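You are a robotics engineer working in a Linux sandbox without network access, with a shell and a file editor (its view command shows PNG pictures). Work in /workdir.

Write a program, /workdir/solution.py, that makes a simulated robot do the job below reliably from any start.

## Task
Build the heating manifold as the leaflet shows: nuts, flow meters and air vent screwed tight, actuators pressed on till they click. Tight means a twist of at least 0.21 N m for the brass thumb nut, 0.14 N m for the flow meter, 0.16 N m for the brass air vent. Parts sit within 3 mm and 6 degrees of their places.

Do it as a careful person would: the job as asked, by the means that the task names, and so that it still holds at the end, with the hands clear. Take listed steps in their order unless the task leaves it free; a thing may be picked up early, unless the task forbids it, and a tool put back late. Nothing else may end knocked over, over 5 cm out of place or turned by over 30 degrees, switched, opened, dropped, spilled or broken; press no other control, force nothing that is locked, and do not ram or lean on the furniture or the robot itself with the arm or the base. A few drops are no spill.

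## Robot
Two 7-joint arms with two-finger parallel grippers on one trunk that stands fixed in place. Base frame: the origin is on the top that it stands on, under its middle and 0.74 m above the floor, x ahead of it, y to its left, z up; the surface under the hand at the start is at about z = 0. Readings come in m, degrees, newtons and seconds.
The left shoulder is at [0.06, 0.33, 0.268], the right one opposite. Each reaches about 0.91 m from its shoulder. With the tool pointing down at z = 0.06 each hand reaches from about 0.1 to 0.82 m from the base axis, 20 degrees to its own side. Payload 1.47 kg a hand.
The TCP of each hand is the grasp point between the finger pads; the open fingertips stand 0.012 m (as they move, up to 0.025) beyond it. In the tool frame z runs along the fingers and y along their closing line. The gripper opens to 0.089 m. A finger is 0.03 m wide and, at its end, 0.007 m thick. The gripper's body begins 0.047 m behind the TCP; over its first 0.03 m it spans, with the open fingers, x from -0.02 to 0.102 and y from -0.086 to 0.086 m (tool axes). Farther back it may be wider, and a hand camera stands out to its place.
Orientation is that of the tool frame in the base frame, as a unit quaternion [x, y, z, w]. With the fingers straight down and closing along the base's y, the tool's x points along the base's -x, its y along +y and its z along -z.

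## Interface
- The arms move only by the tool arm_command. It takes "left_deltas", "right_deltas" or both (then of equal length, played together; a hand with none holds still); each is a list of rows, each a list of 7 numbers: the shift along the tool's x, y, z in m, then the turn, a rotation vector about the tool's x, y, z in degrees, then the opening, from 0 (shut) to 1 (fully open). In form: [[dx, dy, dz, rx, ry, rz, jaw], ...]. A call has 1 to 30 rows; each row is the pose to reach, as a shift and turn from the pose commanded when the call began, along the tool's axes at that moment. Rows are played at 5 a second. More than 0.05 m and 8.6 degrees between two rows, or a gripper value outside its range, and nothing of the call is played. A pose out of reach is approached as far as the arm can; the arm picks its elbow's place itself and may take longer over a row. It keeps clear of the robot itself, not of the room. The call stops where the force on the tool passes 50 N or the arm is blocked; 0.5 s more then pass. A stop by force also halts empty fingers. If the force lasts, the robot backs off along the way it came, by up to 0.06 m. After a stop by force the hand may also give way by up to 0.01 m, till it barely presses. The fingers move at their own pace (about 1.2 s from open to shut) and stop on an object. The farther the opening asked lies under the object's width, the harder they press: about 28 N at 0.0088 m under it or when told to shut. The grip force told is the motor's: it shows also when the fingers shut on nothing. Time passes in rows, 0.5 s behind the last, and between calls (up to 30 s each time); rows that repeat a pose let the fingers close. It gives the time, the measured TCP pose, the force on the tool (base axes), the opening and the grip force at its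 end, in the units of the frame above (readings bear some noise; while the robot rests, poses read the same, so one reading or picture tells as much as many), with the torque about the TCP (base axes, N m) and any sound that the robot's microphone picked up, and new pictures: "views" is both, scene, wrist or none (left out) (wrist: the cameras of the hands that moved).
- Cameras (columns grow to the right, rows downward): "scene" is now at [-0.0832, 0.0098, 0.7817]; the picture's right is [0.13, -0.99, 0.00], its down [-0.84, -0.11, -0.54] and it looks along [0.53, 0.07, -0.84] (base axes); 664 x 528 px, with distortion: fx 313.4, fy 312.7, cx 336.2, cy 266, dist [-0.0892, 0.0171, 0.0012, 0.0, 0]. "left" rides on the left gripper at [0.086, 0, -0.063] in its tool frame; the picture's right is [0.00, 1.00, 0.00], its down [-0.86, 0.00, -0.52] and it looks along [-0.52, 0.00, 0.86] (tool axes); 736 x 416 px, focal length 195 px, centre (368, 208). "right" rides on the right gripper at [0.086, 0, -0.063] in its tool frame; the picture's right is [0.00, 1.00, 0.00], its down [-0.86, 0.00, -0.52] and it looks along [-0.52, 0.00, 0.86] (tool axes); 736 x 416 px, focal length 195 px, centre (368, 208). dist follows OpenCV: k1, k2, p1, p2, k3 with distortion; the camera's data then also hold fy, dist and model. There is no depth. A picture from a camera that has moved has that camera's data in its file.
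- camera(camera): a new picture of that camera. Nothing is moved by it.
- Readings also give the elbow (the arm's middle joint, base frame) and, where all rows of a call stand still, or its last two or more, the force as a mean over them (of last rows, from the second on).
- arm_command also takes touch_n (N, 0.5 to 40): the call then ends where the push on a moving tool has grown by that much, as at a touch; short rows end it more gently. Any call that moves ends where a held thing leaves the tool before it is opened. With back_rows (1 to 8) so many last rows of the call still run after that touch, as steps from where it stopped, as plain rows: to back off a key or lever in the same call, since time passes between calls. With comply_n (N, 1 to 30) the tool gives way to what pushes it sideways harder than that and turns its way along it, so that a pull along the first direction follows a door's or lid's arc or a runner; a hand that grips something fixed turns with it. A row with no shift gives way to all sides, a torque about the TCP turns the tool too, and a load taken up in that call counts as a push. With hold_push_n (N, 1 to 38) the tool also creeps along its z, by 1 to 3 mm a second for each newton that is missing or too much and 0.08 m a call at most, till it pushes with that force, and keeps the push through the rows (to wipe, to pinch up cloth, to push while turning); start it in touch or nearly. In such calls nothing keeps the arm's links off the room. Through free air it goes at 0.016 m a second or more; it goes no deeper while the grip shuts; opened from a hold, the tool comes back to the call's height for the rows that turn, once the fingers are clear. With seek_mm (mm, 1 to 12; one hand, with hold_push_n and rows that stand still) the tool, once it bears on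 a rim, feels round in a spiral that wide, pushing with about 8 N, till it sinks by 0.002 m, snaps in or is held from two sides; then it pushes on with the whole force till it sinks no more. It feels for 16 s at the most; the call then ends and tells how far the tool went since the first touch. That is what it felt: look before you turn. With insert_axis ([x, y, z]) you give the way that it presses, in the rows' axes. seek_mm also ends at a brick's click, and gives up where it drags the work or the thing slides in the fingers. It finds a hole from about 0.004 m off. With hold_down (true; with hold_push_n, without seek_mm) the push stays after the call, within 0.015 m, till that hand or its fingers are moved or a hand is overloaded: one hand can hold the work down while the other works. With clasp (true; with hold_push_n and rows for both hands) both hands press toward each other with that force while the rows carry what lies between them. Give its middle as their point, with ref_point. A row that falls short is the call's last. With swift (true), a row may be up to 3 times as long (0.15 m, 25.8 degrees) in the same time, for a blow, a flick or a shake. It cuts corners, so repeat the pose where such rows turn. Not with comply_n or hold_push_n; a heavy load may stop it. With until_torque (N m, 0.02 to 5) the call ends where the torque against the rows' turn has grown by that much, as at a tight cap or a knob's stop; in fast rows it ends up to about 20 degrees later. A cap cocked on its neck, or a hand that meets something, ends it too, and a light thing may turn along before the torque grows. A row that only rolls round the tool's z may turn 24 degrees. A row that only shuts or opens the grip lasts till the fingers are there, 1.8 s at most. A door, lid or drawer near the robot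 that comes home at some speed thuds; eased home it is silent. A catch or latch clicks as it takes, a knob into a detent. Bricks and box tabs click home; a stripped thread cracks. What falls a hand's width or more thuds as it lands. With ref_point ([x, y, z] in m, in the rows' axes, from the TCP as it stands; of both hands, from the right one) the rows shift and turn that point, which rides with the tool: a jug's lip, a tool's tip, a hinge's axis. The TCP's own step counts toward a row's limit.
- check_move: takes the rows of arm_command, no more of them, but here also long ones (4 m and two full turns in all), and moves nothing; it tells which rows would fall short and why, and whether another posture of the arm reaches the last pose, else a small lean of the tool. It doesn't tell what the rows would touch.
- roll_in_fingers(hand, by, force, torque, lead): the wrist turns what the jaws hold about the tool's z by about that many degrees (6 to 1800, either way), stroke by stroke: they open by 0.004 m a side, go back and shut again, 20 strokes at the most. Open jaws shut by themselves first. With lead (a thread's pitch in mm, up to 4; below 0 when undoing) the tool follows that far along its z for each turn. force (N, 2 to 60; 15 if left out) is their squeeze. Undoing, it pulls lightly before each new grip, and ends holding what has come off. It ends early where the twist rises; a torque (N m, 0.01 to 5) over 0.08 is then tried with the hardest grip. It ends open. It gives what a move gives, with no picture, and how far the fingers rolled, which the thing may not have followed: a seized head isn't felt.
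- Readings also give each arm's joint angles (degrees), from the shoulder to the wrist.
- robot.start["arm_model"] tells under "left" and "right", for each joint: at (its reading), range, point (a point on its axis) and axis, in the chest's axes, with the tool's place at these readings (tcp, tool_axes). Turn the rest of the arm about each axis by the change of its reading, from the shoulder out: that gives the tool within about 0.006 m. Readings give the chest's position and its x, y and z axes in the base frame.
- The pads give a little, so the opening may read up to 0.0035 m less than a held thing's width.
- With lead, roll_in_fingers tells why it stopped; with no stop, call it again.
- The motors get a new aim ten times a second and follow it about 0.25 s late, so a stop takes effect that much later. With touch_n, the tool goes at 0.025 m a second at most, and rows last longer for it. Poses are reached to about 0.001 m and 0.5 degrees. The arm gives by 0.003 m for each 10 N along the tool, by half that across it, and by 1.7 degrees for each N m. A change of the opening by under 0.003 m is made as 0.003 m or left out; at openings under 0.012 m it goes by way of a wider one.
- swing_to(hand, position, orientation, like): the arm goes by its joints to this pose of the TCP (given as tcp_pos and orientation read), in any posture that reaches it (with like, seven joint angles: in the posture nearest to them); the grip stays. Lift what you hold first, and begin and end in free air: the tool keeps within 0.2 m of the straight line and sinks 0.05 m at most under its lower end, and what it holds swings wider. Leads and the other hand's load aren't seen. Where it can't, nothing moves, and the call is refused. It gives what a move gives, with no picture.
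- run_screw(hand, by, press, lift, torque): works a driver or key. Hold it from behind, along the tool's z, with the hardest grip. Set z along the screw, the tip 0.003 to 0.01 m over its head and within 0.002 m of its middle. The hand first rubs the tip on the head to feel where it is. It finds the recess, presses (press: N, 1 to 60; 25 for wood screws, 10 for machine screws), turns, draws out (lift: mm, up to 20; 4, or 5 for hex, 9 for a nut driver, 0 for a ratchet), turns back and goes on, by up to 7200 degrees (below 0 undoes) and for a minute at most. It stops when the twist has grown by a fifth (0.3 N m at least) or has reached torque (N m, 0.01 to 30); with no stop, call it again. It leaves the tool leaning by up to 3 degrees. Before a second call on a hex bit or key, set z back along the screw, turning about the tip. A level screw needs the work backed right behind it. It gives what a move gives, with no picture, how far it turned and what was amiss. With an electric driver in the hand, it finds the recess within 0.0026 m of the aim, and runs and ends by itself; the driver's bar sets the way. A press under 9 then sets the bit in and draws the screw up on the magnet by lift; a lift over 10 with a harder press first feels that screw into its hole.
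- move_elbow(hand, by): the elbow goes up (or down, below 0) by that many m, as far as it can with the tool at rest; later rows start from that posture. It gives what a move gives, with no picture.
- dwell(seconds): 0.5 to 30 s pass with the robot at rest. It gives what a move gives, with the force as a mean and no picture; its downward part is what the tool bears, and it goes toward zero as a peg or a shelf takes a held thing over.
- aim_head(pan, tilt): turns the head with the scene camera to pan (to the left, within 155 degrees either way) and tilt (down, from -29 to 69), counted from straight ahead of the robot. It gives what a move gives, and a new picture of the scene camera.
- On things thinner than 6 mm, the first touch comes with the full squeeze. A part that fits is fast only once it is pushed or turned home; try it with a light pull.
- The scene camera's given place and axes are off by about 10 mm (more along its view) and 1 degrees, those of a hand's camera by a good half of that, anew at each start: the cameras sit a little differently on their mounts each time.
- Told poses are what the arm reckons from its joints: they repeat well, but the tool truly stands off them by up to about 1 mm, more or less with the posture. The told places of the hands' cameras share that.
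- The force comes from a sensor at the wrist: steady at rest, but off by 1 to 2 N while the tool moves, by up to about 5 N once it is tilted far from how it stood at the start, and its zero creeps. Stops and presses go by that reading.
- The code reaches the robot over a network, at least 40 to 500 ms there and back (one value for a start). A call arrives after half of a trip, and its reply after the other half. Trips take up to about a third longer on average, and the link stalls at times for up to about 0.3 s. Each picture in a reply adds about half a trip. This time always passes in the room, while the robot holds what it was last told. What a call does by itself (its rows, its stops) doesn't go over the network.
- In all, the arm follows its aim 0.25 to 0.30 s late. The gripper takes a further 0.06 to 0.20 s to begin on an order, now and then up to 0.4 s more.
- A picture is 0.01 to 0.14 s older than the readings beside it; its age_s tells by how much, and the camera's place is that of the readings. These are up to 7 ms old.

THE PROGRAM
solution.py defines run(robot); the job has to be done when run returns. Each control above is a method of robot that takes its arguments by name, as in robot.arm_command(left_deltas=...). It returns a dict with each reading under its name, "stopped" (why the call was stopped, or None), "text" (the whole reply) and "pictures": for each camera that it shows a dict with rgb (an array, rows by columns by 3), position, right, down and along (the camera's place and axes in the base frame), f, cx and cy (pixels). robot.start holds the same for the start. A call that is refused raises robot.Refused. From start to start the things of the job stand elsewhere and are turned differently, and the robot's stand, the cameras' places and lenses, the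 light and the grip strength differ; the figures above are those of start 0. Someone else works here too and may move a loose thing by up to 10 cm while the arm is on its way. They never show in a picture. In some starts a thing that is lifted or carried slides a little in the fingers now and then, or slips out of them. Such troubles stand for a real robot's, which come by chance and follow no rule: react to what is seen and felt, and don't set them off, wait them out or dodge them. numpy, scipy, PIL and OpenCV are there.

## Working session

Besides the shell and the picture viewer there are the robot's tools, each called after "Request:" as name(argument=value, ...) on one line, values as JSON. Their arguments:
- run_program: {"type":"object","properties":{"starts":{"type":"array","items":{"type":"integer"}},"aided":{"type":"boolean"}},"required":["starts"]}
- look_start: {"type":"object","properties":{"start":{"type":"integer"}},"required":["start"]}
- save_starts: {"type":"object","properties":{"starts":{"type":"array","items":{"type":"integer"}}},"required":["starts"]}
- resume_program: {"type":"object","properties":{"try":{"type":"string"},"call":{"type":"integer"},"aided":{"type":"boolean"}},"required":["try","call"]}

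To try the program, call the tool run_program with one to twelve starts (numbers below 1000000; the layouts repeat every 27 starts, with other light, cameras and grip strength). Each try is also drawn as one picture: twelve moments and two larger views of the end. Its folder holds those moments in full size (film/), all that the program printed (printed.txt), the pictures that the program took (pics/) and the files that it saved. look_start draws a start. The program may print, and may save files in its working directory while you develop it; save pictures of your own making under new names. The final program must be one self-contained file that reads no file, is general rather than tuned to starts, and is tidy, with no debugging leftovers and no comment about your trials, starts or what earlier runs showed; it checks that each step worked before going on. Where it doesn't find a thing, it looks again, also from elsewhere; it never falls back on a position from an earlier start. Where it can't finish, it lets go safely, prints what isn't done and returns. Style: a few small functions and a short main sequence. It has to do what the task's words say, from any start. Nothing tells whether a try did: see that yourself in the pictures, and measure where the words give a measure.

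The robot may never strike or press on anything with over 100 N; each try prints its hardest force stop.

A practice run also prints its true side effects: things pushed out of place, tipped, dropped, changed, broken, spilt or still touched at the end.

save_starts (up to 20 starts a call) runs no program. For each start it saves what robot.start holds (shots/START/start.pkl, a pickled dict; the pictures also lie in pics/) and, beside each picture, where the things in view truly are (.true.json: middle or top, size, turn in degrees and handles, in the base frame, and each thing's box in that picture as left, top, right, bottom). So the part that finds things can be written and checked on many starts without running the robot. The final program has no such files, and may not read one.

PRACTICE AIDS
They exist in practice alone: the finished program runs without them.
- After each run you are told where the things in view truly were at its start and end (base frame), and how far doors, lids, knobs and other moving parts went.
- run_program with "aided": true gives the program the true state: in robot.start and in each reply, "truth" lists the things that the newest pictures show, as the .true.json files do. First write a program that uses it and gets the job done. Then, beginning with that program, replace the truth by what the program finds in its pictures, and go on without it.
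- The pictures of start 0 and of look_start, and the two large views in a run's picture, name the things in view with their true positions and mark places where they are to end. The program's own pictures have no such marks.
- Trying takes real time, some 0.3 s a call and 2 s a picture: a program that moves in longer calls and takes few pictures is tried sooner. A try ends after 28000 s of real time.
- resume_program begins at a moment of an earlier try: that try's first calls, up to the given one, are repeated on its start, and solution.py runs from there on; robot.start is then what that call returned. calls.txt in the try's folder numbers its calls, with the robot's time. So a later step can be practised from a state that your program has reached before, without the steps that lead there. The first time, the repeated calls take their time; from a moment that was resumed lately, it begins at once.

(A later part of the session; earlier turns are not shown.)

```bash
cd /workdir && cat dev/p4_plan.py
```

```text
# ---------------------------------------------------------------- grasps

# Where round parts can be held: the height on their axis, their width there, how far the fingertips should pass that
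# place and how far at least, the least and greatest slant of the tool (0 is from the part's top, 90 from its side), and
# how far that place may lie off the middle of the pads. A part is mounted from the first of its holds.
HOLDS = {
    "nut": [(9.7, 28, 5, -0.5, 0, 180, 10)],
    "collar": [(6.5, 30.6, 4.5, -2.5, 0, 180, 10)],
    "meter": [(21, 19, 4, 2, 0, 25, 0), (0, 25, 9, 4, 60, 120, 0), (7, 25, 9, 2, 25, 180, 10), (32, 19, 7, 3, 50, 110, 0),
              (49, 14, 6, 2, 50, 130, 10)],
    "vent": [(39, 30, 8, 4, 0, 25, 0), (12, 30, 12, 5, 60, 120, 0), (28, 30, 12, 3, 25, 180, 10), (44, 30, 12, 3, 50, 130, 0)],
    "actuator": [(38, 42, 9, 4, 0, 25, 0), (10, 42, 14, 5, 60, 120, 0), (22, 42, 14, 3, 25, 180, 10),
                 (38, 42, 14, 3, 50, 130, 0)],
    "red thermometer": [(26, 36, 6, -1, 0, 180, 10), (6, 7, 7, 5, 150, 180, 0)],
}
HOLDS["blue thermometer"] = HOLDS["red thermometer"]
DOWN = pointing_down(0)


class Grasp:
    """The tool's pose in a part's frame. `fits` says that the part can be mounted from it, `cost` how awkward it is."""

    def __init__(self, point, R, width, bite, least, fits, cost):
        self.pose = Pose(np.array(point) * MM - R[:, 2] * (fingertip(width * MM) - bite * MM), R)
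        self.width, self.leeway, self.fits, self.cost = width * MM, (bite - least) * MM, fits, cost
        self.sideways = R[2, 2] > -0.6

    def shallower(self, by):
        other = copy.copy(self)
        other.pose, other.leeway, other.cost = self.pose.back(by), self.leeway - by, self.cost + 4 * by / MM
        other.fits = self.fits and (other.leeway > 2 * MM or by < 0.5 * MM)
        return other


def grasps(kind, up, fitting=False):
    """The ways to hold a part, or only those that it can be mounted from; `up` is given in the part's frame."""
    found = round_grasps(kind, up, fitting) if kind in ROUND else beam_grasps(kind)
    return [grasp for grasp in found if grasp.fits or not fitting]


def round_grasps(kind, up, fitting):
    lean, facing = round(angle(up, Z)), np.degrees(np.arctan2(up[1], up[0]))
    slants = {0, 12, 24} if fitting else {0, 180} | {lean + more for more in (-42, -33, -24, -12, 0, 12, 24, 33, 42)}
    length = SHAPES[kind].corners[:, 2].max() / MM
    flat = length < 35
    steepest = 54 if "thermometer" in kind else 25 if fitting or lean < 8 or not flat else -1
    for rank, (height, width, bite, least, low, high, off) in enumerate(HOLDS[kind]):
        for slant, roll, flip in itertools.product(slants, range(0, 360, 15), (0, 180)):
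            R = spin(Z, facing + roll) @ spin(Y, slant) @ DOWN @ spin(Z, flip)
            if low <= slant <= high and not (flip and slant in (0, 180)) and (R[:, 2] @ up < -0.69 or fitting):
                for aside in {0, -off, off}:
                    fits = slant <= steepest and not rank and not aside
                    cost = 1.3 * slant if fits else 25 * rank + flip / 9 + abs(aside) + 0.3 * abs(slant - 90 * (not flat))
                    cost += (1.2 * max(0, slant - 48) + 80 * (flip and slant > 100)) * (kind in RINGS)
                    yield Grasp(Z * height + R[:, 0] * aside, R, width, bite, least, fits, cost)
    for roll, flip in itertools.product(range(0, 360, 10), (0, 180)) if not flat else ():
        yield Grasp(Z * length / 2, spin(Z, facing + roll) @ spin(X, 90) @ spin(Z, flip), length, 9, 2, False, 90)


def beam_grasps(kind):
    if kind == "strap":
        holds = [(x, 5, roll, 0, 20, 5.5, -1) for x in range(-60, 61, 15) for roll in (0, 180)]
        holds += [(x, 5, roll, 0, 10, 7, 3) for x in (-30, 30) for roll in (-90, 90)]
    else:
        holds = [(x, 0, roll, 0, 32, 10, -4) for x in range(-45, 46, 15) for roll in (0, 180)]
        holds += [(0, 25, 0, turn, 16 if kind == "red bar" else 25, 4.5, 1.5) for turn in (0, 90)]
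        holds += [(x, -3.5, roll, 0, 69, 13, 5) for x in (0, -12, 12, -25, 25) for roll in (-90, 90)]
    for (x, z, roll, turn, width, bite, least), slant, flip in itertools.product(holds, (0, -15, 15, -28, 28, -40, 40), (0, 180)):
        R = spin(X, roll) @ spin(Z, turn) @ spin(Y, slant) @ DOWN @ spin(Z, flip)
        fits = roll == 0 and abs(slant) < 30 and abs(x) < 50
        cost = 0.7 * abs(x) + abs(slant) + 120 * (z > 20)
        yield Grasp([x, 0, z], R, width, bite, least, fits, cost)
        if kind == "strap" and abs(slant) > 20:  # the corners of slanted fingers reach deep enough to carry it
            yield Grasp([x, 0, z], R, width, bite, least - 4, False, cost + 20)


def hand_for(tool, width, spare):
    return Thing("hand", tool, hand_shape(round(width, 3), round(min(width + spare, FULL_OPEN), 3)))


def gap_between(mover, points):
    """How near the points come to the moving thing, up to 20 mm."""
    points = points[np.linalg.norm(points - mover.middle, axis=1) < mover.shape.reach + 20 * MM]
    return mover.distance(points).min(initial=20 * MM)


def lies_over(upper, lower):
    """Whether one seat on the base is stacked over another."""
    return upper.support == lower.support == "base" and upper.z > lower.z and lower.y in (0, upper.y)


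class Bench:
    """What is known of the bench: the fixed things, the base, and the parts, loose or mounted (by their seats)."""

    def __init__(self, base):
        self.origin, self.base, self.robot = base, Thing("base", base), Thing("robot", Pose())
        self.loose, self.doubted, self.mounted, self.fast = [], [], {}, set()
        self.fixed = [self.robot, Thing("fixtures", base), Thing("leaflet", base @ Pose([0.127, 0, -0.006], spin(Y, 30)))]
        self.low, self.high = np.array([0.0, base.p[1] - 0.59]), base.p[:2] + [0.27, 0.59]

    def on_plate(self, points, margin=0.0):
        return (np.abs(self.base.pose.local(points)[..., :2]) < np.array([0.085, 0.15]) + margin).all(-1)

    def ground(self, points, margin=0.0):
        x, y, _ = np.moveaxis(self.origin.local(points), -1, 0)
        on_mat = (x > -0.2 - margin) & (np.abs(y) < 0.43 + margin)
        return np.select([self.on_plate(points, margin), on_mat, np.abs(y) < 0.573 + margin], [PLATE_TOP, MAT_TOP, 0.0], -MM)

    def floors(self, grid):
        ground = self.ground(grid)
        return [(z, ground == z) for z in np.unique(ground) if z >= 0]

    def in_the_way(self, thing):
        """Whether a loose thing lies on the plate, or where the ends of the bars stand out over it."""
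        x, y, _ = np.abs(self.base.pose.local(thing.corners)).T
        return self.on_plate(thing.middle) or ((x < 0.072) & (y < 0.166)).any()

    def due(self, kinds):
        """The loose things that may be taken next for a part of these kinds; what is in the way comes first, top down."""
        blocking = list(filter(self.in_the_way, self.loose))
        blocking = [thing for thing in blocking if all(thing.middle[2] > other.middle[2] - 0.01 for other in blocking)]
        foreign = [thing for thing in blocking if thing.kind not in kinds]
        return foreign or blocking or [thing for thing in self.loose if thing.kind in kinds]

    def mount(self, seat, lengthwise=0.0):
        """Notes that a part is on this seat: at its final place if it is fast, else where it rests."""
        place = self.place_of(seat, JOINTS[seat.kind].rest * (seat not in self.fast))
        self.mounted[seat] = Thing(seat.kind, place @ Pose(X * lengthwise))
        self.mounted[seat].mounted = True

    def unmount(self, seat, *loose):
        """Notes that the seat is empty and these things are loose. What is stacked over it on the base has to come off too."""
        stacked = [other for other in self.mounted if lies_over(other, seat)]
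        self.loose += [*loose, *(self.mounted.pop(other).moved() for other in stacked)]
        self.fast -= {seat, *stacked}
        del self.mounted[seat]

    def clamped(self):
        return any(seat.kind == "nut" for seat in self.fast)

    def shiftable_under(self, seat):
        """The seats right under this one whose parts are not clamped yet."""
        below = {"nut": LEAFLET[1], "strap": [] if self.clamped() else LEAFLET[0]}.get(seat.kind, [])
        return [other for other in below if lies_over(seat, other)]

    def uncover(self, thing):
        """While no nut is tight, the bar next to a thing that has fallen on the plate can be taken off to get at it."""
        bars = [seat for seat in LEAFLET[0] if seat in self.mounted]
        if bars and self.on_plate(thing.middle) and not self.clamped():
            seat = min(bars, key=lambda seat: self.mounted[seat].distance(thing.middle))
            self.unmount(seat, self.mounted[seat].moved())
            raise Trouble(f"the {seat.kind} has to come off to get at the {thing.kind}")

    @property
    def assembly(self):
        return [self.base, *self.mounted.values()]

    def place_of(self, seat, above=0.0):
        """The pose of a part on this seat, or so many mm above it."""
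        support = next(thing for thing in self.assembly if thing.kind == seat.support)
        return support.pose @ Pose(np.array([seat.x, seat.y, seat.z + above]) * MM, spin(Z, seat.turn))

    def others(self, *but):
        return [thing for thing in self.fixed + self.assembly + self.loose + self.doubted if thing not in but]

    def obstacles(self, near, reach, *but):
        points = np.vstack([thing.corners for thing in self.others(*but)])
        return points[np.linalg.norm((points - near)[:, :2], axis=1) < reach]

    def headroom(self, thing):
        corners = thing.corners
        return (corners[:, 2] - self.ground(corners, 3 * MM)).min()

    def missing(self, arms=()):
        known = self.loose + self.assembly + [arm.held for arm in arms if arm.held]
        counts = {kind: count - sum(thing.kind == kind for thing in known) for kind, count in PARTS.items()}
        return {kind: count for kind, count in counts.items() if count > 0}


def cheapest(options, *surcharges):
    """Yields the (cost, ...) options, cheapest first. Each surcharge is worked out only when needed; None rules an option out."""
    queue = [(option[0], k, 0) for k, option in enumerate(options)]
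    heapq.heapify(queue)
    while queue:
        cost, k, stage = heapq.heappop(queue)
        if stage == len(surcharges):
            yield (cost, *options[k][1:])
        elif (extra := surcharges[stage](*options[k][1:])) is not None:
            heapq.heappush(queue, (cost + extra, k, stage + 1))


def crowding(gap):
    """The cost of passing this near to something; None where it would be pushed hard."""
    return None if gap < -1.5 * MM else 2.2 * max(0.0, 6 - gap / MM) ** 2


def plan_pick(bench, thing, arms, *but):
    """The best (cost, arm, grasp, spare opening) to take a loose thing with, or None."""
    points, options = bench.obstacles(thing.middle, 0.25, thing, *but), []
    for full, spare in itertools.product(grasps(thing.kind, thing.pose.R[2]), (0.016, 0.009)):
        tool = thing.pose @ full.pose
        tilt, half = angle(tool.axis, -Z), full.width / 2
        if tilt < (60 if thing.kind in BARS else 46):
            tips = tool([[x * MM, y, fingertip(full.width)] for x in range(-15, 16, 5)
                         for y in np.outer((-1, 1), (half, half + spare / 2 + 7 * MM)).flat])
            grasp = full.shallower(max(0.0, (bench.ground(tips, 3 * MM) + 1.8 * MM - tips[:, 2]).max() / -tool.axis[2]))
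            tool = thing.pose @ grasp.pose
            for arm in arms if grasp.leeway >= 0 and clear_of_robot(tool) else ():
                if arm.kinematics.within_reach(tool):
                    options.append((grasp.cost + tilt + arm.effort(tool) + 70 * (not grasp.fits) + 12 * (spare < 0.01),
                                    arm, grasp, spare))

    def awkwardness(arm, grasp, spare):
        hand = hand_for(thing.pose @ grasp.pose, grasp.width, spare)
        return crowding(gap_between(hand, points)) if bench.headroom(hand) > MM else None

    def detour(arm, grasp, _):
        if (strain := arm.strain(thing.pose @ grasp.pose, 0.07)) is not None:
            return strain + 60 * (grasp.sideways and not grasp.fits and not passable(thing.kind, grasp))

    return next(cheapest(options, awkwardness, detour), None)


def plan_next(bench, wanted, arms):
    """Which loose thing to take, and its plan: the easiest of the wanted ones, or a neighbour that hems one of them in."""
    options = [(plan[0], thing, plan) for thing in wanted if (plan := plan_pick(bench, thing, arms))]
    if all(cost > 240 for cost, _, _ in options):
        for thing, other in itertools.product(wanted, bench.loose):
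            if other not in wanted and thing.distance(other.corners).min() < 0.03:
                if (freed := plan_pick(bench, thing, arms, other)) and (plan := plan_pick(bench, other, arms)):
                    options.append((freed[0] + 0.3 * plan[0] + 70, other, plan))
    return min(options, key=lambda option: option[0], default=(0, None, None))[1:]


def plan_push(bench, thing, arms):
    """For a thing that cannot be gripped where it lies: the arm, and where its shut fingers begin and end a push; or None."""
    points, options = bench.obstacles(thing.middle, 0.3), []
    standing = bench.obstacles(thing.middle, 0.35, *bench.loose)
    inward = (bench.origin([-0.15, 0, 0]) - thing.middle) * [1, 1, 0]
    for veer, heading, lean, arm in itertools.product(range(-80, 81, 20), range(0, 360, 30), (0, -20, 20, -35), arms):
        way, R = unit(spin(Z, veer) @ inward), pointing_down(heading, lean)
        behind = next(by for by in np.arange(0.02, 0.3, 0.002) if thing.distance(thing.middle - by * way) > 0.022)
        begin = Pose(thing.middle - behind * way - fingertip(0) * R[:, 2], R)
        if clear_of_robot(begin) and arm.kinematics.within_reach(begin):
            cost = abs(veer) + abs(lean) + 30 * abs(R[:, 0] @ way) + arm.effort(begin)
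            options += [(cost, arm, begin, 0.06 * way), (cost + 60, arm, begin, 0.035 * way)]

    def low(begin, stroke):
        room = min(bench.headroom(hand_for(pose, 0, 0)) for pose in (begin, begin.shifted(stroke)))
        return begin.shifted(Z * (2.5 * MM - room))

    def room(arm, begin, stroke):
        hands = [hand_for(low(begin, stroke).shifted(share * stroke), 0, 0) for share in np.linspace(0, 1, 5)]
        return crowding(min(gap_between(hands[0], points), *(gap_between(hand, standing) - 2 * MM for hand in hands[1:])))

    for _, arm, begin, stroke in cheapest(options, room, lambda arm, begin, stroke: arm.strain(low(begin, stroke), 0.06),
                                          lambda arm, begin, stroke: arm.strain(low(begin, stroke).shifted(stroke), 0.04)):
        return arm, low(begin, stroke), low(begin, stroke).shifted(stroke)
    return None


def plan_approach(bench, arm, place, tool, width, turns, *but):
    """Of the given turns of a part at this place, the pose that suits the hand best; `tool` is in the part's frame."""
    points, options = bench.obstacles(place.p, 0.25, *but), []
    for turn in turns:
        goal = place @ Pose(R=spin(Z, turn))
        options.append((arm.effort(goal @ tool), goal))

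    def awkwardness(goal):
        hand = hand_for(goal @ tool, width, 0.010)
        return crowding(gap_between(hand, points)) if bench.headroom(hand) > MM else None

    for _, goal in cheapest(options, awkwardness, lambda goal: arm.strain(goal @ tool, 0.06)):
        return goal
    raise Trouble(f"there is no room for the {arm.side} hand")


def plan_laying_down(bench, arm):
    """A pose for the held part on the mat, in the open and near the middle. A ring is set down as upright as may be."""
    points, ring, options = bench.obstacles(bench.origin.p, 1), arm.held.kind in RINGS, []
    spots = bench.origin([[x, y, 0.03] for x in np.arange(-0.165, 0.07, 0.02) for y in np.arange(-0.4, 0.41, 0.02)])
    taken = cKDTree(points[:, :2])
    remote = 40 * np.abs(spots[:, 1]) + 300 * np.maximum(0, -arm.sign * spots[:, 1] - 0.06) + 1000 * bench.on_plate(spots)
    for heading, lean in itertools.product(range(0, 360, 45 if ring else 15), range(-55, 56, 11) if ring else [0]):
        thing = arm.held.at(Pose(R=pointing_down(heading, lean)) @ arm.held.pose)
        footprint = (thing.corners - thing.middle)[::len(thing.corners) // 40, :2]
        room = taken.query(spots[:, None, :2] + footprint)[0].min(1)
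        costs = 1500 * np.maximum(0, 0.06 - room) + remote
        for k in np.argsort(costs)[:12]:
            laid = (lowered if ring else at_rest)(thing.moved(shift=spots[k] - thing.middle), bench.ground)
            tilt = angle(laid.pose.axis, Z) * ring
            slant = 3 * max(15, tilt) + 200 * (tilt > 100) + abs(lean)
            options.append((costs[k] + slant + arm.effort(laid.pose @ arm.held.pose.inv()), laid))

    def awkwardness(thing):
        hand = hand_for(thing.pose @ arm.held.pose.inv(), arm.width, 0.012)
        cost = crowding(min(gap_between(hand, points), gap_between(thing, points) - 4 * MM))
        return (500 if cost is None else cost) + 1000 * bench.in_the_way(thing) + 30 * max(0, -2 - bench.headroom(hand) / MM)

    for _, thing in cheapest(options, awkwardness, lambda thing: arm.strain(thing.pose @ arm.held.pose.inv(), 0.06)):
        return thing
    raise Trouble(f"there is no room to lay the {arm.held.kind} down")


def taking_grasps(kind, giving, width):
    """The grasps, best first, from which a part can be mounted and that leave room for the hand that gives it."""
    points = hand_for(giving, width, 0.012).corners
    options = [(grasp.cost + 20 * abs(grasp.pose.R[:, 1] @ giving.R[:, 1]), grasp) for grasp in grasps(kind, -giving.axis, True)]
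    options = sorted(options, key=lambda option: option[0])[:120]
    room = lambda grasp: crowding(gap_between(hand_for(grasp.pose, grasp.width, 0.014), points) + 1.5 * MM)
    return (grasp for cost, grasp in cheapest(options, room) if cost < 90)


def passable(kind, grasp):
    return grasp.sideways and kind not in RINGS and next(taking_grasps(kind, grasp.pose, grasp.width), None) is not None


def plan_handover(bench, giver, taker):
    """The taker's grasp, and the part's pose in the air where both hands can meet."""
    part, giving, options = giver.held, hand_for(giver.held.pose.inv(), giver.width, 0.012), []
    for rank, grasp in enumerate(itertools.islice(taking_grasps(part.kind, giving.pose, giver.width), 6)):
        between = unit(grasp.pose.axis - giving.pose.axis)
        below = grasp.pose.axis + giving.pose.axis
        below = unit(below if np.linalg.norm(below) > 0.3 else np.cross(between, giving.pose.R[:, 1]))
        axes = np.array([np.cross(between, below), between, below])
        movers = [part.at(Pose()), giving, hand_for(grasp.pose, grasp.width, 0.014)]
        for roll, x in itertools.product((0, -15, 15, -30, 30, 180), (0.27, 0.33, 0.40)):
            R = spin(Y, roll) @ np.diag([-giver.sign, giver.sign, -1.0]) @ axes
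            options.append((4 * rank + abs(roll) / 4 + 60 * x, grasp,
                            Pose([x, 0, 0.12] - R @ (grasp.pose.p + giving.pose.p) / 2, R), movers))

    def raised(pose, movers):
        return pose.shifted(Z * max(lift_needed(bench, mover.at(pose @ mover.pose)) for mover in movers))

    def strain(grasp, pose, movers):
        pose = raised(pose, movers)
        costs = giver.strain(pose @ giving.pose, 0.08), taker.strain(pose @ grasp.pose, 0.07)
        return None if None in costs else sum(costs)

    for _, grasp, pose, movers in cheapest(options, strain):
        return grasp, raised(pose, movers)
    raise Trouble(f"the {part.kind} cannot be passed to the other hand")


def lift_needed(bench, mover, *but):
    """How far the thing has to rise to stand well clear over everything beneath it."""
    corners = mover.corners
    points = bench.obstacles(mover.middle, mover.shape.reach + 0.02, bench.robot, *but)
    cells = lambda p: (np.floor(p[:, :2] / 0.015) @ [1000, 1]).astype(int) + 100000
    tops = np.full(200000, PLATE_TOP)
    for offset in (dx + dy for dx in (-1000, 0, 1000) for dy in (-1, 0, 1)):
        np.maximum.at(tops, cells(points) + offset, points[:, 2])
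    return max(0.0, (tops[cells(corners)] + 0.02 - corners[:, 2]).max())


def clear_height(bench, arm, goal):
    """How high the TCP has to pass for the hand and its load to stay over everything on the way to the goal."""
    if np.linalg.norm((goal.p - arm.aim.p)[:2]) < 0.02 and np.linalg.norm(rotvec(arm.aim.R.T @ goal.R)) < 0.3:
        return 0.0
    sweep = np.vstack([arm.bulk() @ pose.R.T for pose in (arm.aim, goal)])
    low = sweep[sweep[:, 2] < sweep[:, 2].min() + 0.08]
    way = cKDTree([pose.p[:2] for pose in arm.through(*arm.route(goal))])
    points = bench.obstacles(goal.p, 2, bench.robot)
    beneath = way.query(points[:, :2])[0] < np.linalg.norm(low[:, :2], axis=1).max() + 0.02
    return points[beneath, 2].max(initial=PLATE_TOP) + 0.025 - low[:, 2].min()


def plan_overhead(arm, point, headings=range(0, 360, 15)):
    """A pose in which the hand points down at the point, turned as little as may be."""
    poses = [(lean, Pose(point, pointing_down(heading, lean))) for heading in headings for lean in (0, -25, 25)]
    for _, pose in cheapest([(arm.effort(pose) + abs(lean), pose) for lean, pose in poses],
                            lambda pose: arm.strain(pose.back(0.1))):
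        return pose.back(0.03)
    return arm.aim


def plan_views(bench, arm, thing, tool):
    """Two tool poses to look at the thing from: one to a side of the way to the grasp (a beam is seen abreast), one on it."""
    upright, along = turn_onto(tool.axis, -Z) @ tool.R, thing.pose.R[:, 0]
    beam = thing.kind in BARS or stranded(thing) and not thing.mounted
    abreast = [pointing_down(np.degrees(np.arctan2(along[1], along[0])) + turn) for turn in (-90, 90) if beam]
    abreast.sort(key=lambda R: arm.effort(Pose(tool.p, R)) + (arm.strain(Pose(tool.p, R).back(0.1)) or 0))

    def first_reached(offsets, *preferred):
        for R, (x, y) in itertools.product((*preferred, upright, tool.R), offsets):
            view = Pose(thing.middle + R @ [x, y, -0.1], R)
            view = view.shifted(Z * lift_needed(bench, hand_for(view, FULL_OPEN, 0)))
            if arm.strain(view) is not None:
                return [view]
        return []

    aside = first_reached([(-0.1, 0), (-0.05, 0.08), (-0.05, -0.08), (0.05, 0), (0, 0.05), (0, -0.05)], *abreast)
    return aside + (first_reached([(0, 0)]) or [tool.back(0.07)])
```

```bash
cd /workdir && cat dev/p5_work.py
```

```text
# ---------------------------------------------------------------- looking and handling

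def note(*words):
    pass


def eye_at(x, y, z, heading, lean):
    """The tool pose that puts the camera at this place."""
    R = pointing_down(heading, lean)
    return Pose(np.array([x, y, z]) - R @ CAMERA.p, R)


def views_around(arm, centre):
    """Tool poses from which the base, standing at the centre, is seen from four sides."""
    sides = (-0.12, 0, 0.3, 0, 0), (-0.02, 0.08, 0.21, -90, 12), (0.04, 0, 0.26, -180, 18), (-0.02, -0.08, 0.2, -270, 18)
    return [eye_at(centre[0] + x, centre[1] + arm.sign * y, z, heading * arm.sign, lean) for x, y, z, heading, lean in sides]


class Cell:
    """Both arms at the bench."""

    def __init__(self, robot):
        self.clicks, self.rolled, self.astray = [], collections.Counter(), set()
        self.arms = [Arm(robot, side, self.clicks) for side in ("left", "right")]
        self.bench, self.busy = None, self.arms[0]

    def other(self, arm):
        return self.arms[arm is self.arms[0]]

    def go(self, arm, goal):
        """The nook between the robot's post and the other shoulder is entered and left from the front, without rising."""
        nooks = [pose for pose in (arm.aim, goal) if pose.p[0] < 0.16 and arm.sign * pose.p[1] < 0]
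        for stop in [pose.shifted(X * (0.17 - pose.p[0])) for pose in nooks if len(nooks) == 1] + [goal]:
            arm.travel(stop, clear_height(self.bench, arm, stop) if self.bench else 0.3)

    def park(self, arm):
        if not arm.parked():
            self.go(arm, arm.home)

    def use(self, arm):
        self.park(self.other(arm))
        self.busy = arm
        return arm

    # ------------------------------------------------------------ looking

    def calibrate(self, shift):
        """Each hand camera looks at the base from four sides; returns these pictures."""
        taken, bases, centre = [], [], np.array([0.4, 0.02])
        for arm in self.arms:
            pictures, arm.mount = [], Pose()
            for side in range(4):
                self.use(arm).travel(views_around(arm, centre + shift)[side], 0.0)
                pictures.append(arm.look())
                centre = rough_base(pictures[0]).pose.p[:2]
            arm.mount, base, miss = calibrate(pictures)
            note(arm.side, "base", base.p / MM, np.degrees(rotvec(base.R)[2]), "miss", miss, arm.mount.p / MM)
            if miss > 0.8:
                raise Trouble("the base was not seen clearly")
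            for picture in pictures:
                picture.camera = picture.told @ arm.mount
            taken += pictures
            bases.append(base)
        self.bench = Bench(bases[0].nudged(bases[0].step_to(bases[1]) / 2))
        return taken

    def survey(self, shift, pictures=()):
        """Looks over the whole bench for the loose parts anew. A strap on its back is kept in mind, as only touch tells that."""
        pictures = list(pictures)
        for arm in (self.busy, self.other(self.busy)):
            for x, y, heading in ((0.17, 0.09, 0), (0.27, 0.27, -90), (0.17, 0.5, -45),
                                  (0.33, 0.44, -90), (0.5, 0.45, -90), (0.47, 0.25, -90)):
                view = eye_at(x + shift, arm.sign * y + shift, 0.27, heading * arm.sign, 12)
                if arm.strain(view) is not None:
                    self.use(arm).travel(view, 0.22)
                    pictures.append(arm.look())
        self.bench.loose = [thing for thing in self.bench.loose if thing.kind == "strap" and thing.pose.axis[2] < -0.5]
        for picture in pictures:
            picture.explain(self.bench.assembly)
        self.search(pictures, self.bench.low, self.bench.high)
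        self.bench.doubted = []
        note("found", *(seen(thing) for thing in self.bench.loose), self.bench.missing(self.arms))

    def search(self, pictures, low, high):
        """Looks in the pictures for the parts whose places are not known: on the bench and, after a drop, on the assembly."""
        bench, centre = self.bench, self.bench.base.pose.p[:2]
        low, high = np.maximum(low, bench.low), np.minimum(high, bench.high)
        near, far = np.maximum(low, centre - (0.11, 0.18)), np.minimum(high, centre + (0.11, 0.18))
        for bars, cell in ((True, 6 * MM), (False, 3 * MM)):
            while (high > low + 0.03).all() and (wanted := {kind: n for kind, n in bench.missing(self.arms).items()
                                                            if (kind in BARS) == bars}):
                surveys = [Survey(pictures, bench.others(), low, high, bench.floors, cell)]
                if self.astray & set(wanted) and (far > near + 0.03).all():
                    surveys.append(AssemblySurvey(pictures, bench.fixed + bench.loose, near, far, cell))
                found = find(wanted, surveys, pictures, bench.others(), bench.ground, self.astray)
                bench.loose += found
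                if not found:
                    break

    def look_around(self, arm, shift):
        """Pictures of the assembly from four sides."""
        arm.opening, pictures = FULL_OPEN, []
        for view in views_around(arm, self.bench.base.pose.p + shift):
            view = view.shifted(Z * max(0.02, lift_needed(self.bench, hand_for(view, FULL_OPEN, 0))))
            if arm.strain(view) is not None:
                self.go(arm, view)
                pictures.append(arm.look())
        return pictures

    def look_at(self, arm, thing, tool):
        """Two close pictures of a thing, on the way to this pose of the tool."""
        arm.opening, pictures = FULL_OPEN, []
        for view in plan_views(self.bench, arm, thing, tool):
            self.go(arm, view)
            pictures.append(arm.look())
        return pictures

    def refresh(self, pictures, centre, reach):
        """Brings the loose parts around the centre up to date; someone may have moved them."""
        bench = self.bench
        for picture in pictures:
            picture.explain(bench.assembly)
        for old in sorted(bench.loose, key=lambda thing: thing.distance(centre)):
            others, distance = bench.others(old), old.distance(centre)
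            clear = distance < 0.1 and all(picture.shows(old.corners, others).mean() > 0.7 for picture in pictures)
            if distance <= 0 or clear and (distance < 0.06 or merit(old, pictures, others) < 0):
                new = polished(old, pictures, others, bench.ground)
                bench.loose.remove(old)
                if merit(new, pictures, others) > 0:
                    bench.loose.append(new)
                else:
                    note("gone", seen(old), likeness(new, pictures, others))
        self.search(pictures, centre[:2] - reach, centre[:2] + reach)

    def track(self, pictures, near, *others):
        """Finds where the assembly stands now, as its plate is loose on the mat."""
        bench = self.bench
        things = [bench.base, *([thing for thing in bench.mounted.values() if thing.distance(near) < 0.06]
                                or bench.mounted.values())]
        motion = displacement(things, pictures, [*others, *bench.others(*things)], Pose(near))
        for thing in bench.assembly:
            thing.pose = motion @ thing.pose
        note("track", (motion(near) - near)[:2] / MM, np.degrees(rotvec(motion.R)[2]), "base", bench.base.pose.p[:2] / MM,
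             *(likeness(thing, pictures, bench.others(thing)) for thing in things[:3]))

    # ------------------------------------------------------------ handling

    def pick(self, kinds):
        """Takes the easiest loose part of these kinds, or a thing that is in its way; returns the arm that holds it."""
        bench = self.bench
        for turn in range(4):
            if not (wanted := bench.due(kinds)):
                break
            thing, plan = plan_next(bench, wanted, self.arms)
            if not plan:
                if thing := self.look_closer(wanted[turn % len(wanted)]):
                    bench.uncover(thing)
                    self.push(thing)
                continue
            arm = self.use(plan[1])
            pictures = self.look_at(arm, thing, thing.pose @ plan[2].pose)
            record("look", thing, arm)
            self.refresh(pictures, thing.middle, 0.15 + thing.shape.reach)
            for same in bench.loose:
                if same.kind == thing.kind and np.linalg.norm(same.middle - thing.middle) < 0.025:
                    if (now := plan_pick(bench, same, [arm])) and (turn or now[0] < plan[0] + 60):
                        self.take(same, *now)
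                        return arm
        raise Trouble(f"no {' or '.join(kinds)} was found that can be taken")

    def look_closer(self, thing):
        """Has a close look at a thing that cannot be gripped; returns it as it is seen now, if that is still so."""
        arm = self.use(self.arms[int(thing.middle[1] < 0)])
        self.refresh(self.look_at(arm, thing, plan_overhead(arm, thing.middle + Z * 0.05)), thing.middle, 0.15)
        near = [same for same in self.bench.loose
                if same.kind == thing.kind and np.linalg.norm(same.middle - thing.middle) < 0.025]
        return next((same for same in near if not plan_pick(self.bench, same, self.arms)), None)

    def push(self, thing):
        """Pushes a thing towards the open. One that cannot be got at is doubted, and the part is sought elsewhere."""
        if not (plan := plan_push(self.bench, thing, self.arms)):
            self.bench.loose.remove(thing)
            self.bench.doubted.append(thing)
            raise Trouble(f"the {thing.kind} cannot be got at")
        arm, begin, end = plan
        self.use(arm).opening = 0.0
        self.go(arm, begin.back(0.05))
        if arm.feel(begin, 5) < 3 * MM:
            arm.feel(end, 10)
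        note("push", seen(thing), (arm.pose.p - begin.p) / MM)
        arm.failed.append(begin)
        arm.play(arm.line(arm.aim.back(0.04), 0.01))
        self.refresh(self.look_at(arm, thing, begin), thing.middle, 0.15)

    def take(self, thing, cost, arm, grasp, spare):
        tool = thing.pose @ grasp.pose
        note("take", seen(thing), arm.side, "tilt", round(angle(tool.axis, -Z)), "cost", round(cost), "fits", int(grasp.fits), "spare", spare / MM)
        arm.opening = min(grasp.width + spare, FULL_OPEN)
        self.go(arm, tool.back(0.055))
        self.bench.loose.remove(thing)
        unloaded = arm.force[2]
        self.close_on(arm, thing, grasp)
        arm.move(arm.aim.shifted(Z * 0.008), 0.004)
        if unloaded - arm.force[2] > (13 if thing.kind in BARS else 6):
            arm.failed.append(tool)
            arm.feel(arm.aim.shifted(Z * -0.008), 20)
            arm.let_go()
            raise Trouble(f"the {thing.kind} is caught on something")
        clear = arm.aim.shifted(Z * 0.02)
        arm.follow(arm.line(clear, 0.015) + arm.line(clear.back(0.04), 0.025, clear))
        self.check_hold(arm, arm.look())

    def close_on(self, arm, thing, grasp):
        tool = thing.pose @ grasp.pose
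        short = arm.feel(tool, 7)
        if short < grasp.leeway + 2 * MM:
            arm.grip(grasp.width - 0.011)
            if abs(arm.width - grasp.width + 0.5 * MM) < (6 if not grasp.fits else 4.4 if thing.kind in BARS else 3) * MM:
                miss = tool.local(arm.pose.p) * [1, 0, 1]
                arm.held, arm.grasp, arm.held_width = thing.at((grasp.pose @ Pose(miss)).inv()), grasp, arm.width
                arm.hanging = arm.downward()
                return
        arm.failed.append(tool)
        note("short", short / MM, "width", arm.width / MM, grasp.width / MM)
        raise Trouble(f"the fingers did not close on the {thing.kind}")

    def check_hold(self, arm, picture):
        """Looks whether the part has swivelled in the fingers, or slid in one of the ways it has hung since the last look."""
        thing, ways = arm.held.at(picture.tool @ arm.held.pose), (arm.hanging, unit(arm.hanging + arm.downward()), arm.downward())
        slips = [(way * by * MM, 0) for way in ways for by in range(19)]
        slips += [(Z * by * MM, way * turn) for by in (0, 3, 6, 9) for way in (-1, 1)
                  for turn in range(6, 46, 3) if thing.kind not in ROUND]
        scores = joint_likeness([thing], [picture], [], [picture.tool @ Pose(slide, spin(Y, turn)) @ picture.tool.inv()
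                                                         for slide, turn in slips])
        scores -= [60 * np.linalg.norm(slide) * bool(turn) for slide, turn in slips]
        slide, turn = slips[scores.argmax()]
        slid = scores.max() > scores[[np.linalg.norm(slide) < 3.5 * MM and not turn for slide, turn in slips]].max() + 0.25
        record("hold", thing, arm)
        note("hold", seen(thing), likeness(thing, [picture]), arm.width / MM, *(["SLID", slide / MM, turn, scores.max() - scores[0]] * int(slid)))
        if slid:
            arm.held.pose = Pose(0.8 * slide, spin(Y, turn)) @ arm.held.pose
        if slid and turn:
            thing = fit(thing.at(picture.tool @ arm.held.pose), [picture], [],
                        (0.003, 0.0005, 0.003, 0.005, 0.05, 0.005), axes=picture.tool.R)
            arm.held.pose = picture.tool.inv() @ thing.pose
        arm.hanging = arm.downward()

    def hand_over(self, giver):
        """Passes the part to the other hand, so that it is held in a way from which it can be mounted."""
        taker = self.other(giver)
        grasp, pose = plan_handover(self.bench, giver, taker)
        self.go(giver, pose @ giver.held.pose.inv())
        taker.opening = min(grasp.width + 0.016, FULL_OPEN)
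        taker.travel((pose @ grasp.pose).back(0.07), taker.aim.p[2])
        taker.move((pose @ grasp.pose).back(0.04))
        pictures, hands = [giver.look(), taker.look()], [hand_for(arm.pose, arm.width, 0) for arm in self.arms]
        giver.take_stock()
        self.check_hold(giver, pictures[0])
        expected = giver.held.at(giver.pose @ giver.held.pose)
        record("pass", expected, giver)
        swing = min(0.06, 0.002 / expected.shape.reach)
        thing = settle(expected, pictures, hands, (0.002, 0.0005, 0.002, 0.005, swing, 0.005), giver.pose.R)
        thing = fit(thing, pictures, hands, (0.002, 0.001, 0.002, 0.005, swing, 0.005), (3, 2, 2), giver.pose.R)
        note("pass", seen(expected), "->", seen(thing), likeness(thing, pictures, hands))
        taker.move((thing.pose @ grasp.pose).back(0.04))
        self.close_on(taker, thing, grasp)
        giver.let_go(0.016, 0.08)
        self.use(taker)
        self.check_hold(taker, taker.look())
        return taker

    def fetch(self, kinds):
        """Clears the site and gets a part of these kinds into a hand, ready to be mounted; returns that arm."""
        for _ in range(9):
            arm = next((arm for arm in self.arms if arm.held), None) or self.pick(kinds)
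            checkpoint(self, "p")
            if arm.held.kind in kinds and not any(map(self.bench.in_the_way, self.bench.loose)):
                if arm.grasp.fits:
                    return arm
                if passable(arm.held.kind, arm.grasp):
                    return self.hand_over(arm)
            self.lay_down(arm)
        raise Trouble(f"no good hold was had on a {' or '.join(kinds)}")

    def lay_down(self, arm):
        thing = plan_laying_down(self.bench, self.use(arm))
        tool = thing.pose @ arm.held.pose.inv()
        self.go(arm, tool.shifted(Z * 0.025))
        arm.feel(tool.shifted(Z * -0.008), 4, 0.002)
        self.bench.loose.append(at_rest(thing, self.bench.ground))
        arm.let_go()
        note("laid down", seen(thing))

    def empty_hands(self):
        """Brings the hands into the clear, and lays down what they hold."""
        for arm in self.arms:
            arm.take_stock()
        for arm in sorted(self.arms, key=lambda arm: bool(arm.held)):
            if arm.held and not self.other(arm).held:
                arm.rise(0.055)
                self.lay_down(arm)
            elif not arm.parked():
                arm.held = None
                arm.grip(arm.width + 0.012)
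                arm.play(arm.line(arm.aim.back(0.04), 0.02))

    def recover(self, shift):
        """After a mishap: empties the hands, and looks for what has gone astray, where it happened and around the assembly."""
        bench, spot = self.bench, np.r_[self.busy.pose.p[:2], 0.02]
        self.empty_hands()
        if missing := bench.missing(self.arms):
            self.astray.update(missing)
            arm = self.use(self.busy)
            pictures = self.look_at(arm, Thing("nut", Pose(spot)), plan_overhead(arm, spot + Z * 0.05))
            if not bench.on_plate(spot, 0.05):
                self.refresh(pictures, spot, 0.2)
            if bench.missing(self.arms):
                around = self.look_around(arm, shift)
                self.track(around, bench.base.middle)
                record("around", bench.base, arm)
                self.refresh(pictures + around, spot, 1.0)
                note("around", *(seen(thing) for thing in bench.loose if thing.kind in missing), bench.missing(self.arms))
```

```bash
cd /workdir && cat dev/p6_job.py; ls runs | tail -30
```

```text
# ---------------------------------------------------------------- the job

def slide_on(cell, arm, seat):
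    """Brings the held part over its seat and feels it down past the rim."""
    bench, joint = cell.bench, JOINTS[seat.kind]
    turns = range(0, 360, 15) if seat.kind in ROUND else (0, 180) if seat.kind == "strap" else (0,)
    resting = bench.place_of(seat, joint.rest)
    turn = resting.inv() @ plan_approach(bench, arm, resting, arm.held.pose.inv(), arm.width, turns)
    height = lambda: (arm.pose.p - over(0).p)[2] / MM

    def over(above, offset=0 * X):
        """The tool's pose for the part at this height and offset (mm); a bar is swung round rather than shifted along itself."""
        aside = Pose(offset * Y * MM, spin(Z, np.degrees(offset[0] / STUD))) if seat.kind in BARS else Pose(offset * MM)
        return bench.place_of(seat, above) @ aside @ turn @ arm.held.pose.inv()

    def poke(offset, force):
        up = joint.rim + 6 if seat.kind in BARS else min(height() + 4, joint.rim + 6)
        lifted = arm.aim.shifted(Z * max(0, up - height()) * MM)
        arm.follow(arm.line(lifted) + arm.line(over(up, offset), start=lifted))
        arm.feel(over(joint.rest - 6, offset), force, 0.003)
        note("poke", offset[:2], height(), (arm.pose.p - over(0).p)[:2] / MM, arm.force)
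        return height()

    for first, share in ((0, 0.8), (45, 0.7)):
        arm.rise(max(0, joint.rim + 10 - height()) * MM * bool(first))
        cell.go(arm, over(joint.rim + 18))
        picture = arm.look()
        cell.check_hold(arm, picture)
        cell.track([picture], bench.place_of(seat).p, arm.held.at(picture.tool @ arm.held.pose))
        drop = joint.rim - joint.rest
        limit = poke(5 * unit(resting.R.T @ over(0).R[:, 1] * [1, 1, 0]), 3) - share * drop if drop < 9 else joint.rest + 6
        for offset in [0 * X] + [1.5 * spin(Z, first + heading) @ X for heading in (0, 180, 90, 270)]:
            if poke(offset, 8) < limit:
                return
    poke(0 * X, 4)
    arm.play([arm.aim] * 10, hold_push_n=8, seek_mm=5, insert_axis=(-arm.aim.R[2]).tolist())
    note("sought", height(), (arm.pose.p - over(0).p)[:2] / MM, tail(arm))
    if height() > limit:
        raise Trouble(f"the {seat.kind} did not slide onto its seat")


def tail(arm):
    return arm.reply["text"].split("head pan")[1][20:130]


def place(cell, seats):
    """Puts a part on one of the seats."""
    arm = cell.fetch(sorted({seat.kind for seat in seats}))
    checkpoint(cell, "h")
    seat = next(seat for seat in seats if seat.kind == arm.held.kind)
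    cell.rolled[seat] = 0.0
    cell.clicks.clear()
    slide_on(cell, arm, seat)
    cell.bench.mount(seat)
    arm.let_go(0.010)
    checkpoint(cell, "s")


def inspect(cell, seat):
    """Makes sure that the part sits on its seat, else it counts as loose again; returns how far a bar lies along its slots."""
    bench, arm, part = cell.bench, cell.busy, cell.bench.mounted[seat]
    pictures = cell.look_at(arm, part, plan_overhead(arm, part.middle, range(0, 360, 180 if seat.kind in BARS else 15)))
    del bench.mounted[seat]
    cell.track(pictures, part.middle, part)
    record("confirm", part, arm)
    others = bench.others()
    bench.mount(seat)
    part = bench.mounted[seat]
    found = sighted(part, pictures, others)
    off, there = part.pose.step_to(found.pose), (np.ravel(likeness(found, pictures, others)) > (0.3, 0.26)).all()
    note("inspect", seen(found), off[:3] / MM, np.degrees(off[3:]), likeness(found, pictures, others))
    play = np.array([22 if seat.kind in BARS else 3, 3, 3]) * MM
    askew = (np.abs(off[:3]) > play).any() or np.linalg.norm(off[3:]) > np.radians(4)
    if not there or found.kind != seat.kind or askew and seat.kind not in ROUND:
        bench.unmount(seat, *[found] * int(there))
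        raise Trouble(f"the {seat.kind} does not sit on its seat")
    lengthwise = off[0] * (seat.kind in BARS)
    bench.mount(seat, lengthwise)
    return lengthwise


def reach_over(cell, arm, part, tool, width, spot=(0, 0, 0)):
    """Brings the hand over a spot on a mounted part, turned so that it has room; returns the tool's pose there."""
    turns = range(0, 360, 180 if part.kind in BARS else 15)
    goal = plan_approach(cell.bench, arm, part.pose @ Pose(spot), tool, width, turns, part) @ tool
    cell.go(arm, goal.back(0.05))
    return goal


def straddle(cell, arm, part):
    """Feels down on both sides of a mounted part with the fingers just open; returns the tool's pose there."""
    grasp = min(grasps(part.kind, Z, True), key=lambda grasp: grasp.cost)
    arm.opening = grasp.width + 0.012
    goal = reach_over(cell, arm, part, grasp.pose, grasp.width)
    if arm.feel(goal, 7) > 2.5 * MM:
        arm.failed.append(goal)
        arm.rise(0.05)
        raise Trouble(f"the fingers did not get round the {part.kind}")
    return goal


def slide_along(cell, arm, bar, by):
    """Grips a bar where it lies and slides it along its slots by so much."""
    straddle(cell, arm, bar)
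    arm.grip(arm.width - 0.023)
    along = bar.pose.R[:, 0]
    end = arm.pose.p @ along + by
    for _ in range(3):
        if abs(rest := end - arm.pose.p @ along) > 0.5 * MM:
            arm.feel(arm.aim.shifted(rest * along), 15, 0.002)
            note("slid", rest / MM, (end - arm.pose.p @ along) / MM, arm.force)
    arm.let_go(0.010)


def review(cell, seat):
    """Inspects a part, and slides a bar till it lies in the middle of its slots."""
    for tolerance in (1.3 * MM, 1.3 * MM, 1.8 * MM, 2.2 * MM):
        if abs(lengthwise := inspect(cell, seat)) < tolerance:
            return
        slide_along(cell, cell.busy, cell.bench.mounted[seat], -lengthwise)
    cell.bench.unmount(seat, cell.bench.mounted[seat].moved())
    raise Trouble(f"the {seat.kind} does not come to the middle of its slots")


def touch(cell, arm, part, spot, opening):
    """Feels down onto a spot on a mounted part with the fingertips; returns where the tool should have stopped."""
    arm.opening = opening
    goal = reach_over(cell, arm, part, Pose(Z * fingertip(opening), DOWN), opening, spot)
    arm.feel(goal.back(-0.008), 4, 0.003)
    return goal


def feel_lips(cell, arm, seat):
    """Makes sure that the strap lies flat and with its lips down; if it does not, it counts as loose again."""
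    strap = cell.bench.mounted[seat]

    def proud(x):
        goal = touch(cell, arm, strap, (x, 0, 0.010), 0.0)
        by = (arm.pose.p - goal.p)[2]
        note("lips", x / MM, by / MM)
        arm.rise(0.04)
        return by

    if (end := proud(0.063)) > 3 * MM:
        on_back = proud(0.040) < end - 2.5 * MM
        cell.bench.unmount(seat, strap.at(strap.pose @ (Pose(Z * 0.010, spin(X, 180)) if on_back else Pose(Z * 0.003))))
        raise Trouble("the strap lies on its back" if on_back else "the strap does not lie flat")


def feel_disc(cell, arm, seat):
    """Closes the fingers that stand round a nut; if its disc is not between them, it is upside down and counts as loose."""
    opening = arm.opening
    arm.grip(0.018)
    width = arm.width
    arm.grip(opening)
    note("disc", width / MM)
    if width < 0.023:
        arm.let_go(0.004)
        cell.bench.unmount(seat, Thing("nut", cell.bench.place_of(seat, 14) @ Pose(R=spin(X, 180))))
        raise Trouble("the nut is upside down")


def tighten(cell, arm, seat):
    """Screws the part down till it holds well over the twist that counts as tight, twice in a row."""
    part, joint = cell.bench.mounted[seat], JOINTS[seat.kind]
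    goal = straddle(cell, arm, part)
    if seat.kind == "nut":
        feel_disc(cell, arm, seat)
    travel, holds, rolled = 360 * joint.rest / joint.pitch, 0, 0.0
    while holds < 2 and rolled < 1.6 * travel:
        why = arm.call("roll_in_fingers", hand=arm.side, by=min(travel, 1800), force=20,
                       torque=1.5 * joint.tight, lead=joint.pitch)
        arm.aim, arm.opening = arm.pose, arm.width
        note("roll", arm.pose.p / MM, tail(arm))
        rolled += arm.reply["fingers rolled"]
        holds = holds + 1 if why and "torque" in why else 0
        if why and not holds:
            break
    cell.rolled[seat] += rolled
    arm.let_go(0.004)
    if holds < 2 or cell.rolled[seat] < 0.5 * travel:
        arm.failed.append(goal)
        raise Trouble(f"the {seat.kind} did not get tight")


def click_on(cell, arm, seat):
    """Presses on the part's top with the shut fingers, harder and harder and giving way sideways, till it clicks."""
    part = cell.bench.mounted[seat]
    goal = touch(cell, arm, part, Z * part.shape.corners[:, 2].max(), 0.014)
    start, drift = arm.pose.p, 0.0
    for force in range(10, 39, 4):
        if not cell.clicks:
            arm.play([arm.aim.shifted(-drift)] * 6, hold_push_n=force)
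            drift = (arm.pose.p - start - 0.15 * MM * arm.force) * [1, 1, 0]
            note("press", force, arm.pose.p / MM, arm.force, drift / MM, tail(arm))
    arm.rise(0.04)
    if not cell.clicks:
        arm.failed.append(goal)
        raise Trouble(f"the {seat.kind} did not click")


def secure(cell, seat):
    """Checks the part on its seat, and what may have been nudged under it, and makes it fast."""
    joint = JOINTS[seat.kind]
    for due in [*cell.bench.shiftable_under(seat), seat]:
        review(cell, due)
    if seat.kind == "strap":
        feel_lips(cell, cell.busy, seat)
    elif joint.rest:
        (tighten if joint.pitch else click_on)(cell, cell.busy, seat)
        cell.bench.mounted[seat].pose = cell.bench.place_of(seat)
    cell.bench.fast.add(seat)


def try_seat(cell, seat):
    """Looks whether a lost part has fallen onto this seat; if so, it counts as mounted."""
    cell.bench.mount(seat)
    with contextlib.suppress(Trouble):
        inspect(cell, seat)


def regroup(cell, step, mishaps):
    """After a mishap, finds out where things are. A lost part of this step may lie in the way, so it is sought repeatedly."""
    bench, spot, shift = cell.bench, cell.busy.pose.p, 0.02 * (mishaps % 3 - 1)
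    lost = lambda: [seat for seat in step if seat.kind in bench.missing() and seat not in bench.mounted]
    cell.recover(shift)
    for seat in step:
        if seat in lost() and np.linalg.norm((bench.place_of(seat).p - spot)[:2]) < 0.03:
            try_seat(cell, seat)
    if lost() or mishaps % 4 == 0:
        cell.survey(shift)
    if lost() and mishaps % 3:
        raise Trouble("a part is lost")


def open_seats(bench, last):
    """The seats of the earliest step, up to this one, that are still to be done."""
    steps = ([seat for seat in step if seat not in bench.fast] for step in LEAFLET[:LEAFLET.index(last) + 1])
    return next(filter(None, steps), [])


def carry_out(cell, step, mishaps):
    """Does one step of the leaflet, and looks over the parts that merely lie in their seats. Both nuts are put on first."""
    bench = cell.bench
    if mishaps:
        regroup(cell, open_seats(bench, step), mishaps)
    while seats := open_seats(bench, step):
        checkpoint(cell, -1)
        empty = [seat for seat in seats if seat not in bench.mounted]
        if empty == seats or empty and empty[0].kind == "nut":
            place(cell, empty)
        else:
            secure(cell, next(seat for seat in seats if seat not in empty))
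    for seat in step:
        if not JOINTS[seat.kind].rest:
            review(cell, seat)


def persist(action, tries):
    """Calls the action, with the number of mishaps so far, till it works."""
    for mishaps in range(tries):
        try:
            return action(mishaps)
        except Trouble as trouble:
            note("TROUBLE", trouble)
            if mishaps == tries - 1:
                raise
            print(f"Trying again, as {trouble}.")


def run(robot):
    cell = Cell(robot)
    try:
        if not restore(cell):
            persist(lambda mishaps: cell.survey(0.0, cell.calibrate(0.015 * mishaps * (-1) ** mishaps)), 4)
        for step in remaining(LEAFLET):
            persist(functools.partial(carry_out, cell, step), 8 + 2 * len(step))
        print("The manifold is built.")
    except Trouble as trouble:
        print(f"Stopped: {trouble}.")
        print("Not done:", ", ".join(seat.kind for step in LEAFLET for seat in step
                                     if not cell.bench or seat not in cell.bench.fast))
        with contextlib.suppress(Trouble):
            persist(lambda _: cell.empty_hands(), 3)
    for arm in cell.arms:
        with contextlib.suppress(Trouble):
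            if arm.held:
                arm.feel(arm.aim.shifted(-Z * arm.aim.p[2]), 4)
                arm.let_go()
            persist(lambda _: cell.park(arm), 2)
034_start505
034_start506
034_start507
034_start508
034_start509
035_start506
036_start510
036_start511
036_start512
036_start513
036_start514
036_start515
036_start516
036_start517
036_start518
036_start519
036_start520
036_start521
037_start402
037_start403
037_start404
037_start405
037_start406
037_start407
037_start408
037_start409
037_start410
037_start411
037_start412
037_start413
```

```bash
cd /workdir && ls runs/037_start402 | head; cat runs/037_start402/printed.txt; wc -l runs/037_start402/calls.txt; head -5 runs/037_start402/calls.txt | cut -c1-300; grep -n -i "refus\|swing" runs/037_start402/calls.txt | cut -c1-300 | head -50
```

```text
calls.txt
film
film.png
pics
printed.txt
solution.py
Trying again, as the red bar slipped.
Trying again, as the meter slipped.
Trying again, as the left arm is stuck.
Trying again, as the left arm is stuck.
Trying again, as the left arm is stuck.
Trying again, as the left arm is stuck.
Trying again, as the left arm is stuck.
Trying again, as the left arm is stuck.
Trying again, as the left arm is stuck.
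Trying again, as the left arm is stuck.
Trying again, as the left arm is stuck.
Trying again, as the left arm is stuck.
Trying again, as the left arm is stuck.
Trying again, as the left arm is stuck.
Stopped: the left arm is stuck.
Not done: meter, collar, collar, collar, vent, actuator, actuator, actuator, red thermometer, blue thermometer
676 runs/037_start402/calls.txt
1 1.2 s dwell
2 2.8 s dwell
3 8.6 s arm_command
4 10.6 s arm_command
5 12.4 s arm_command
```

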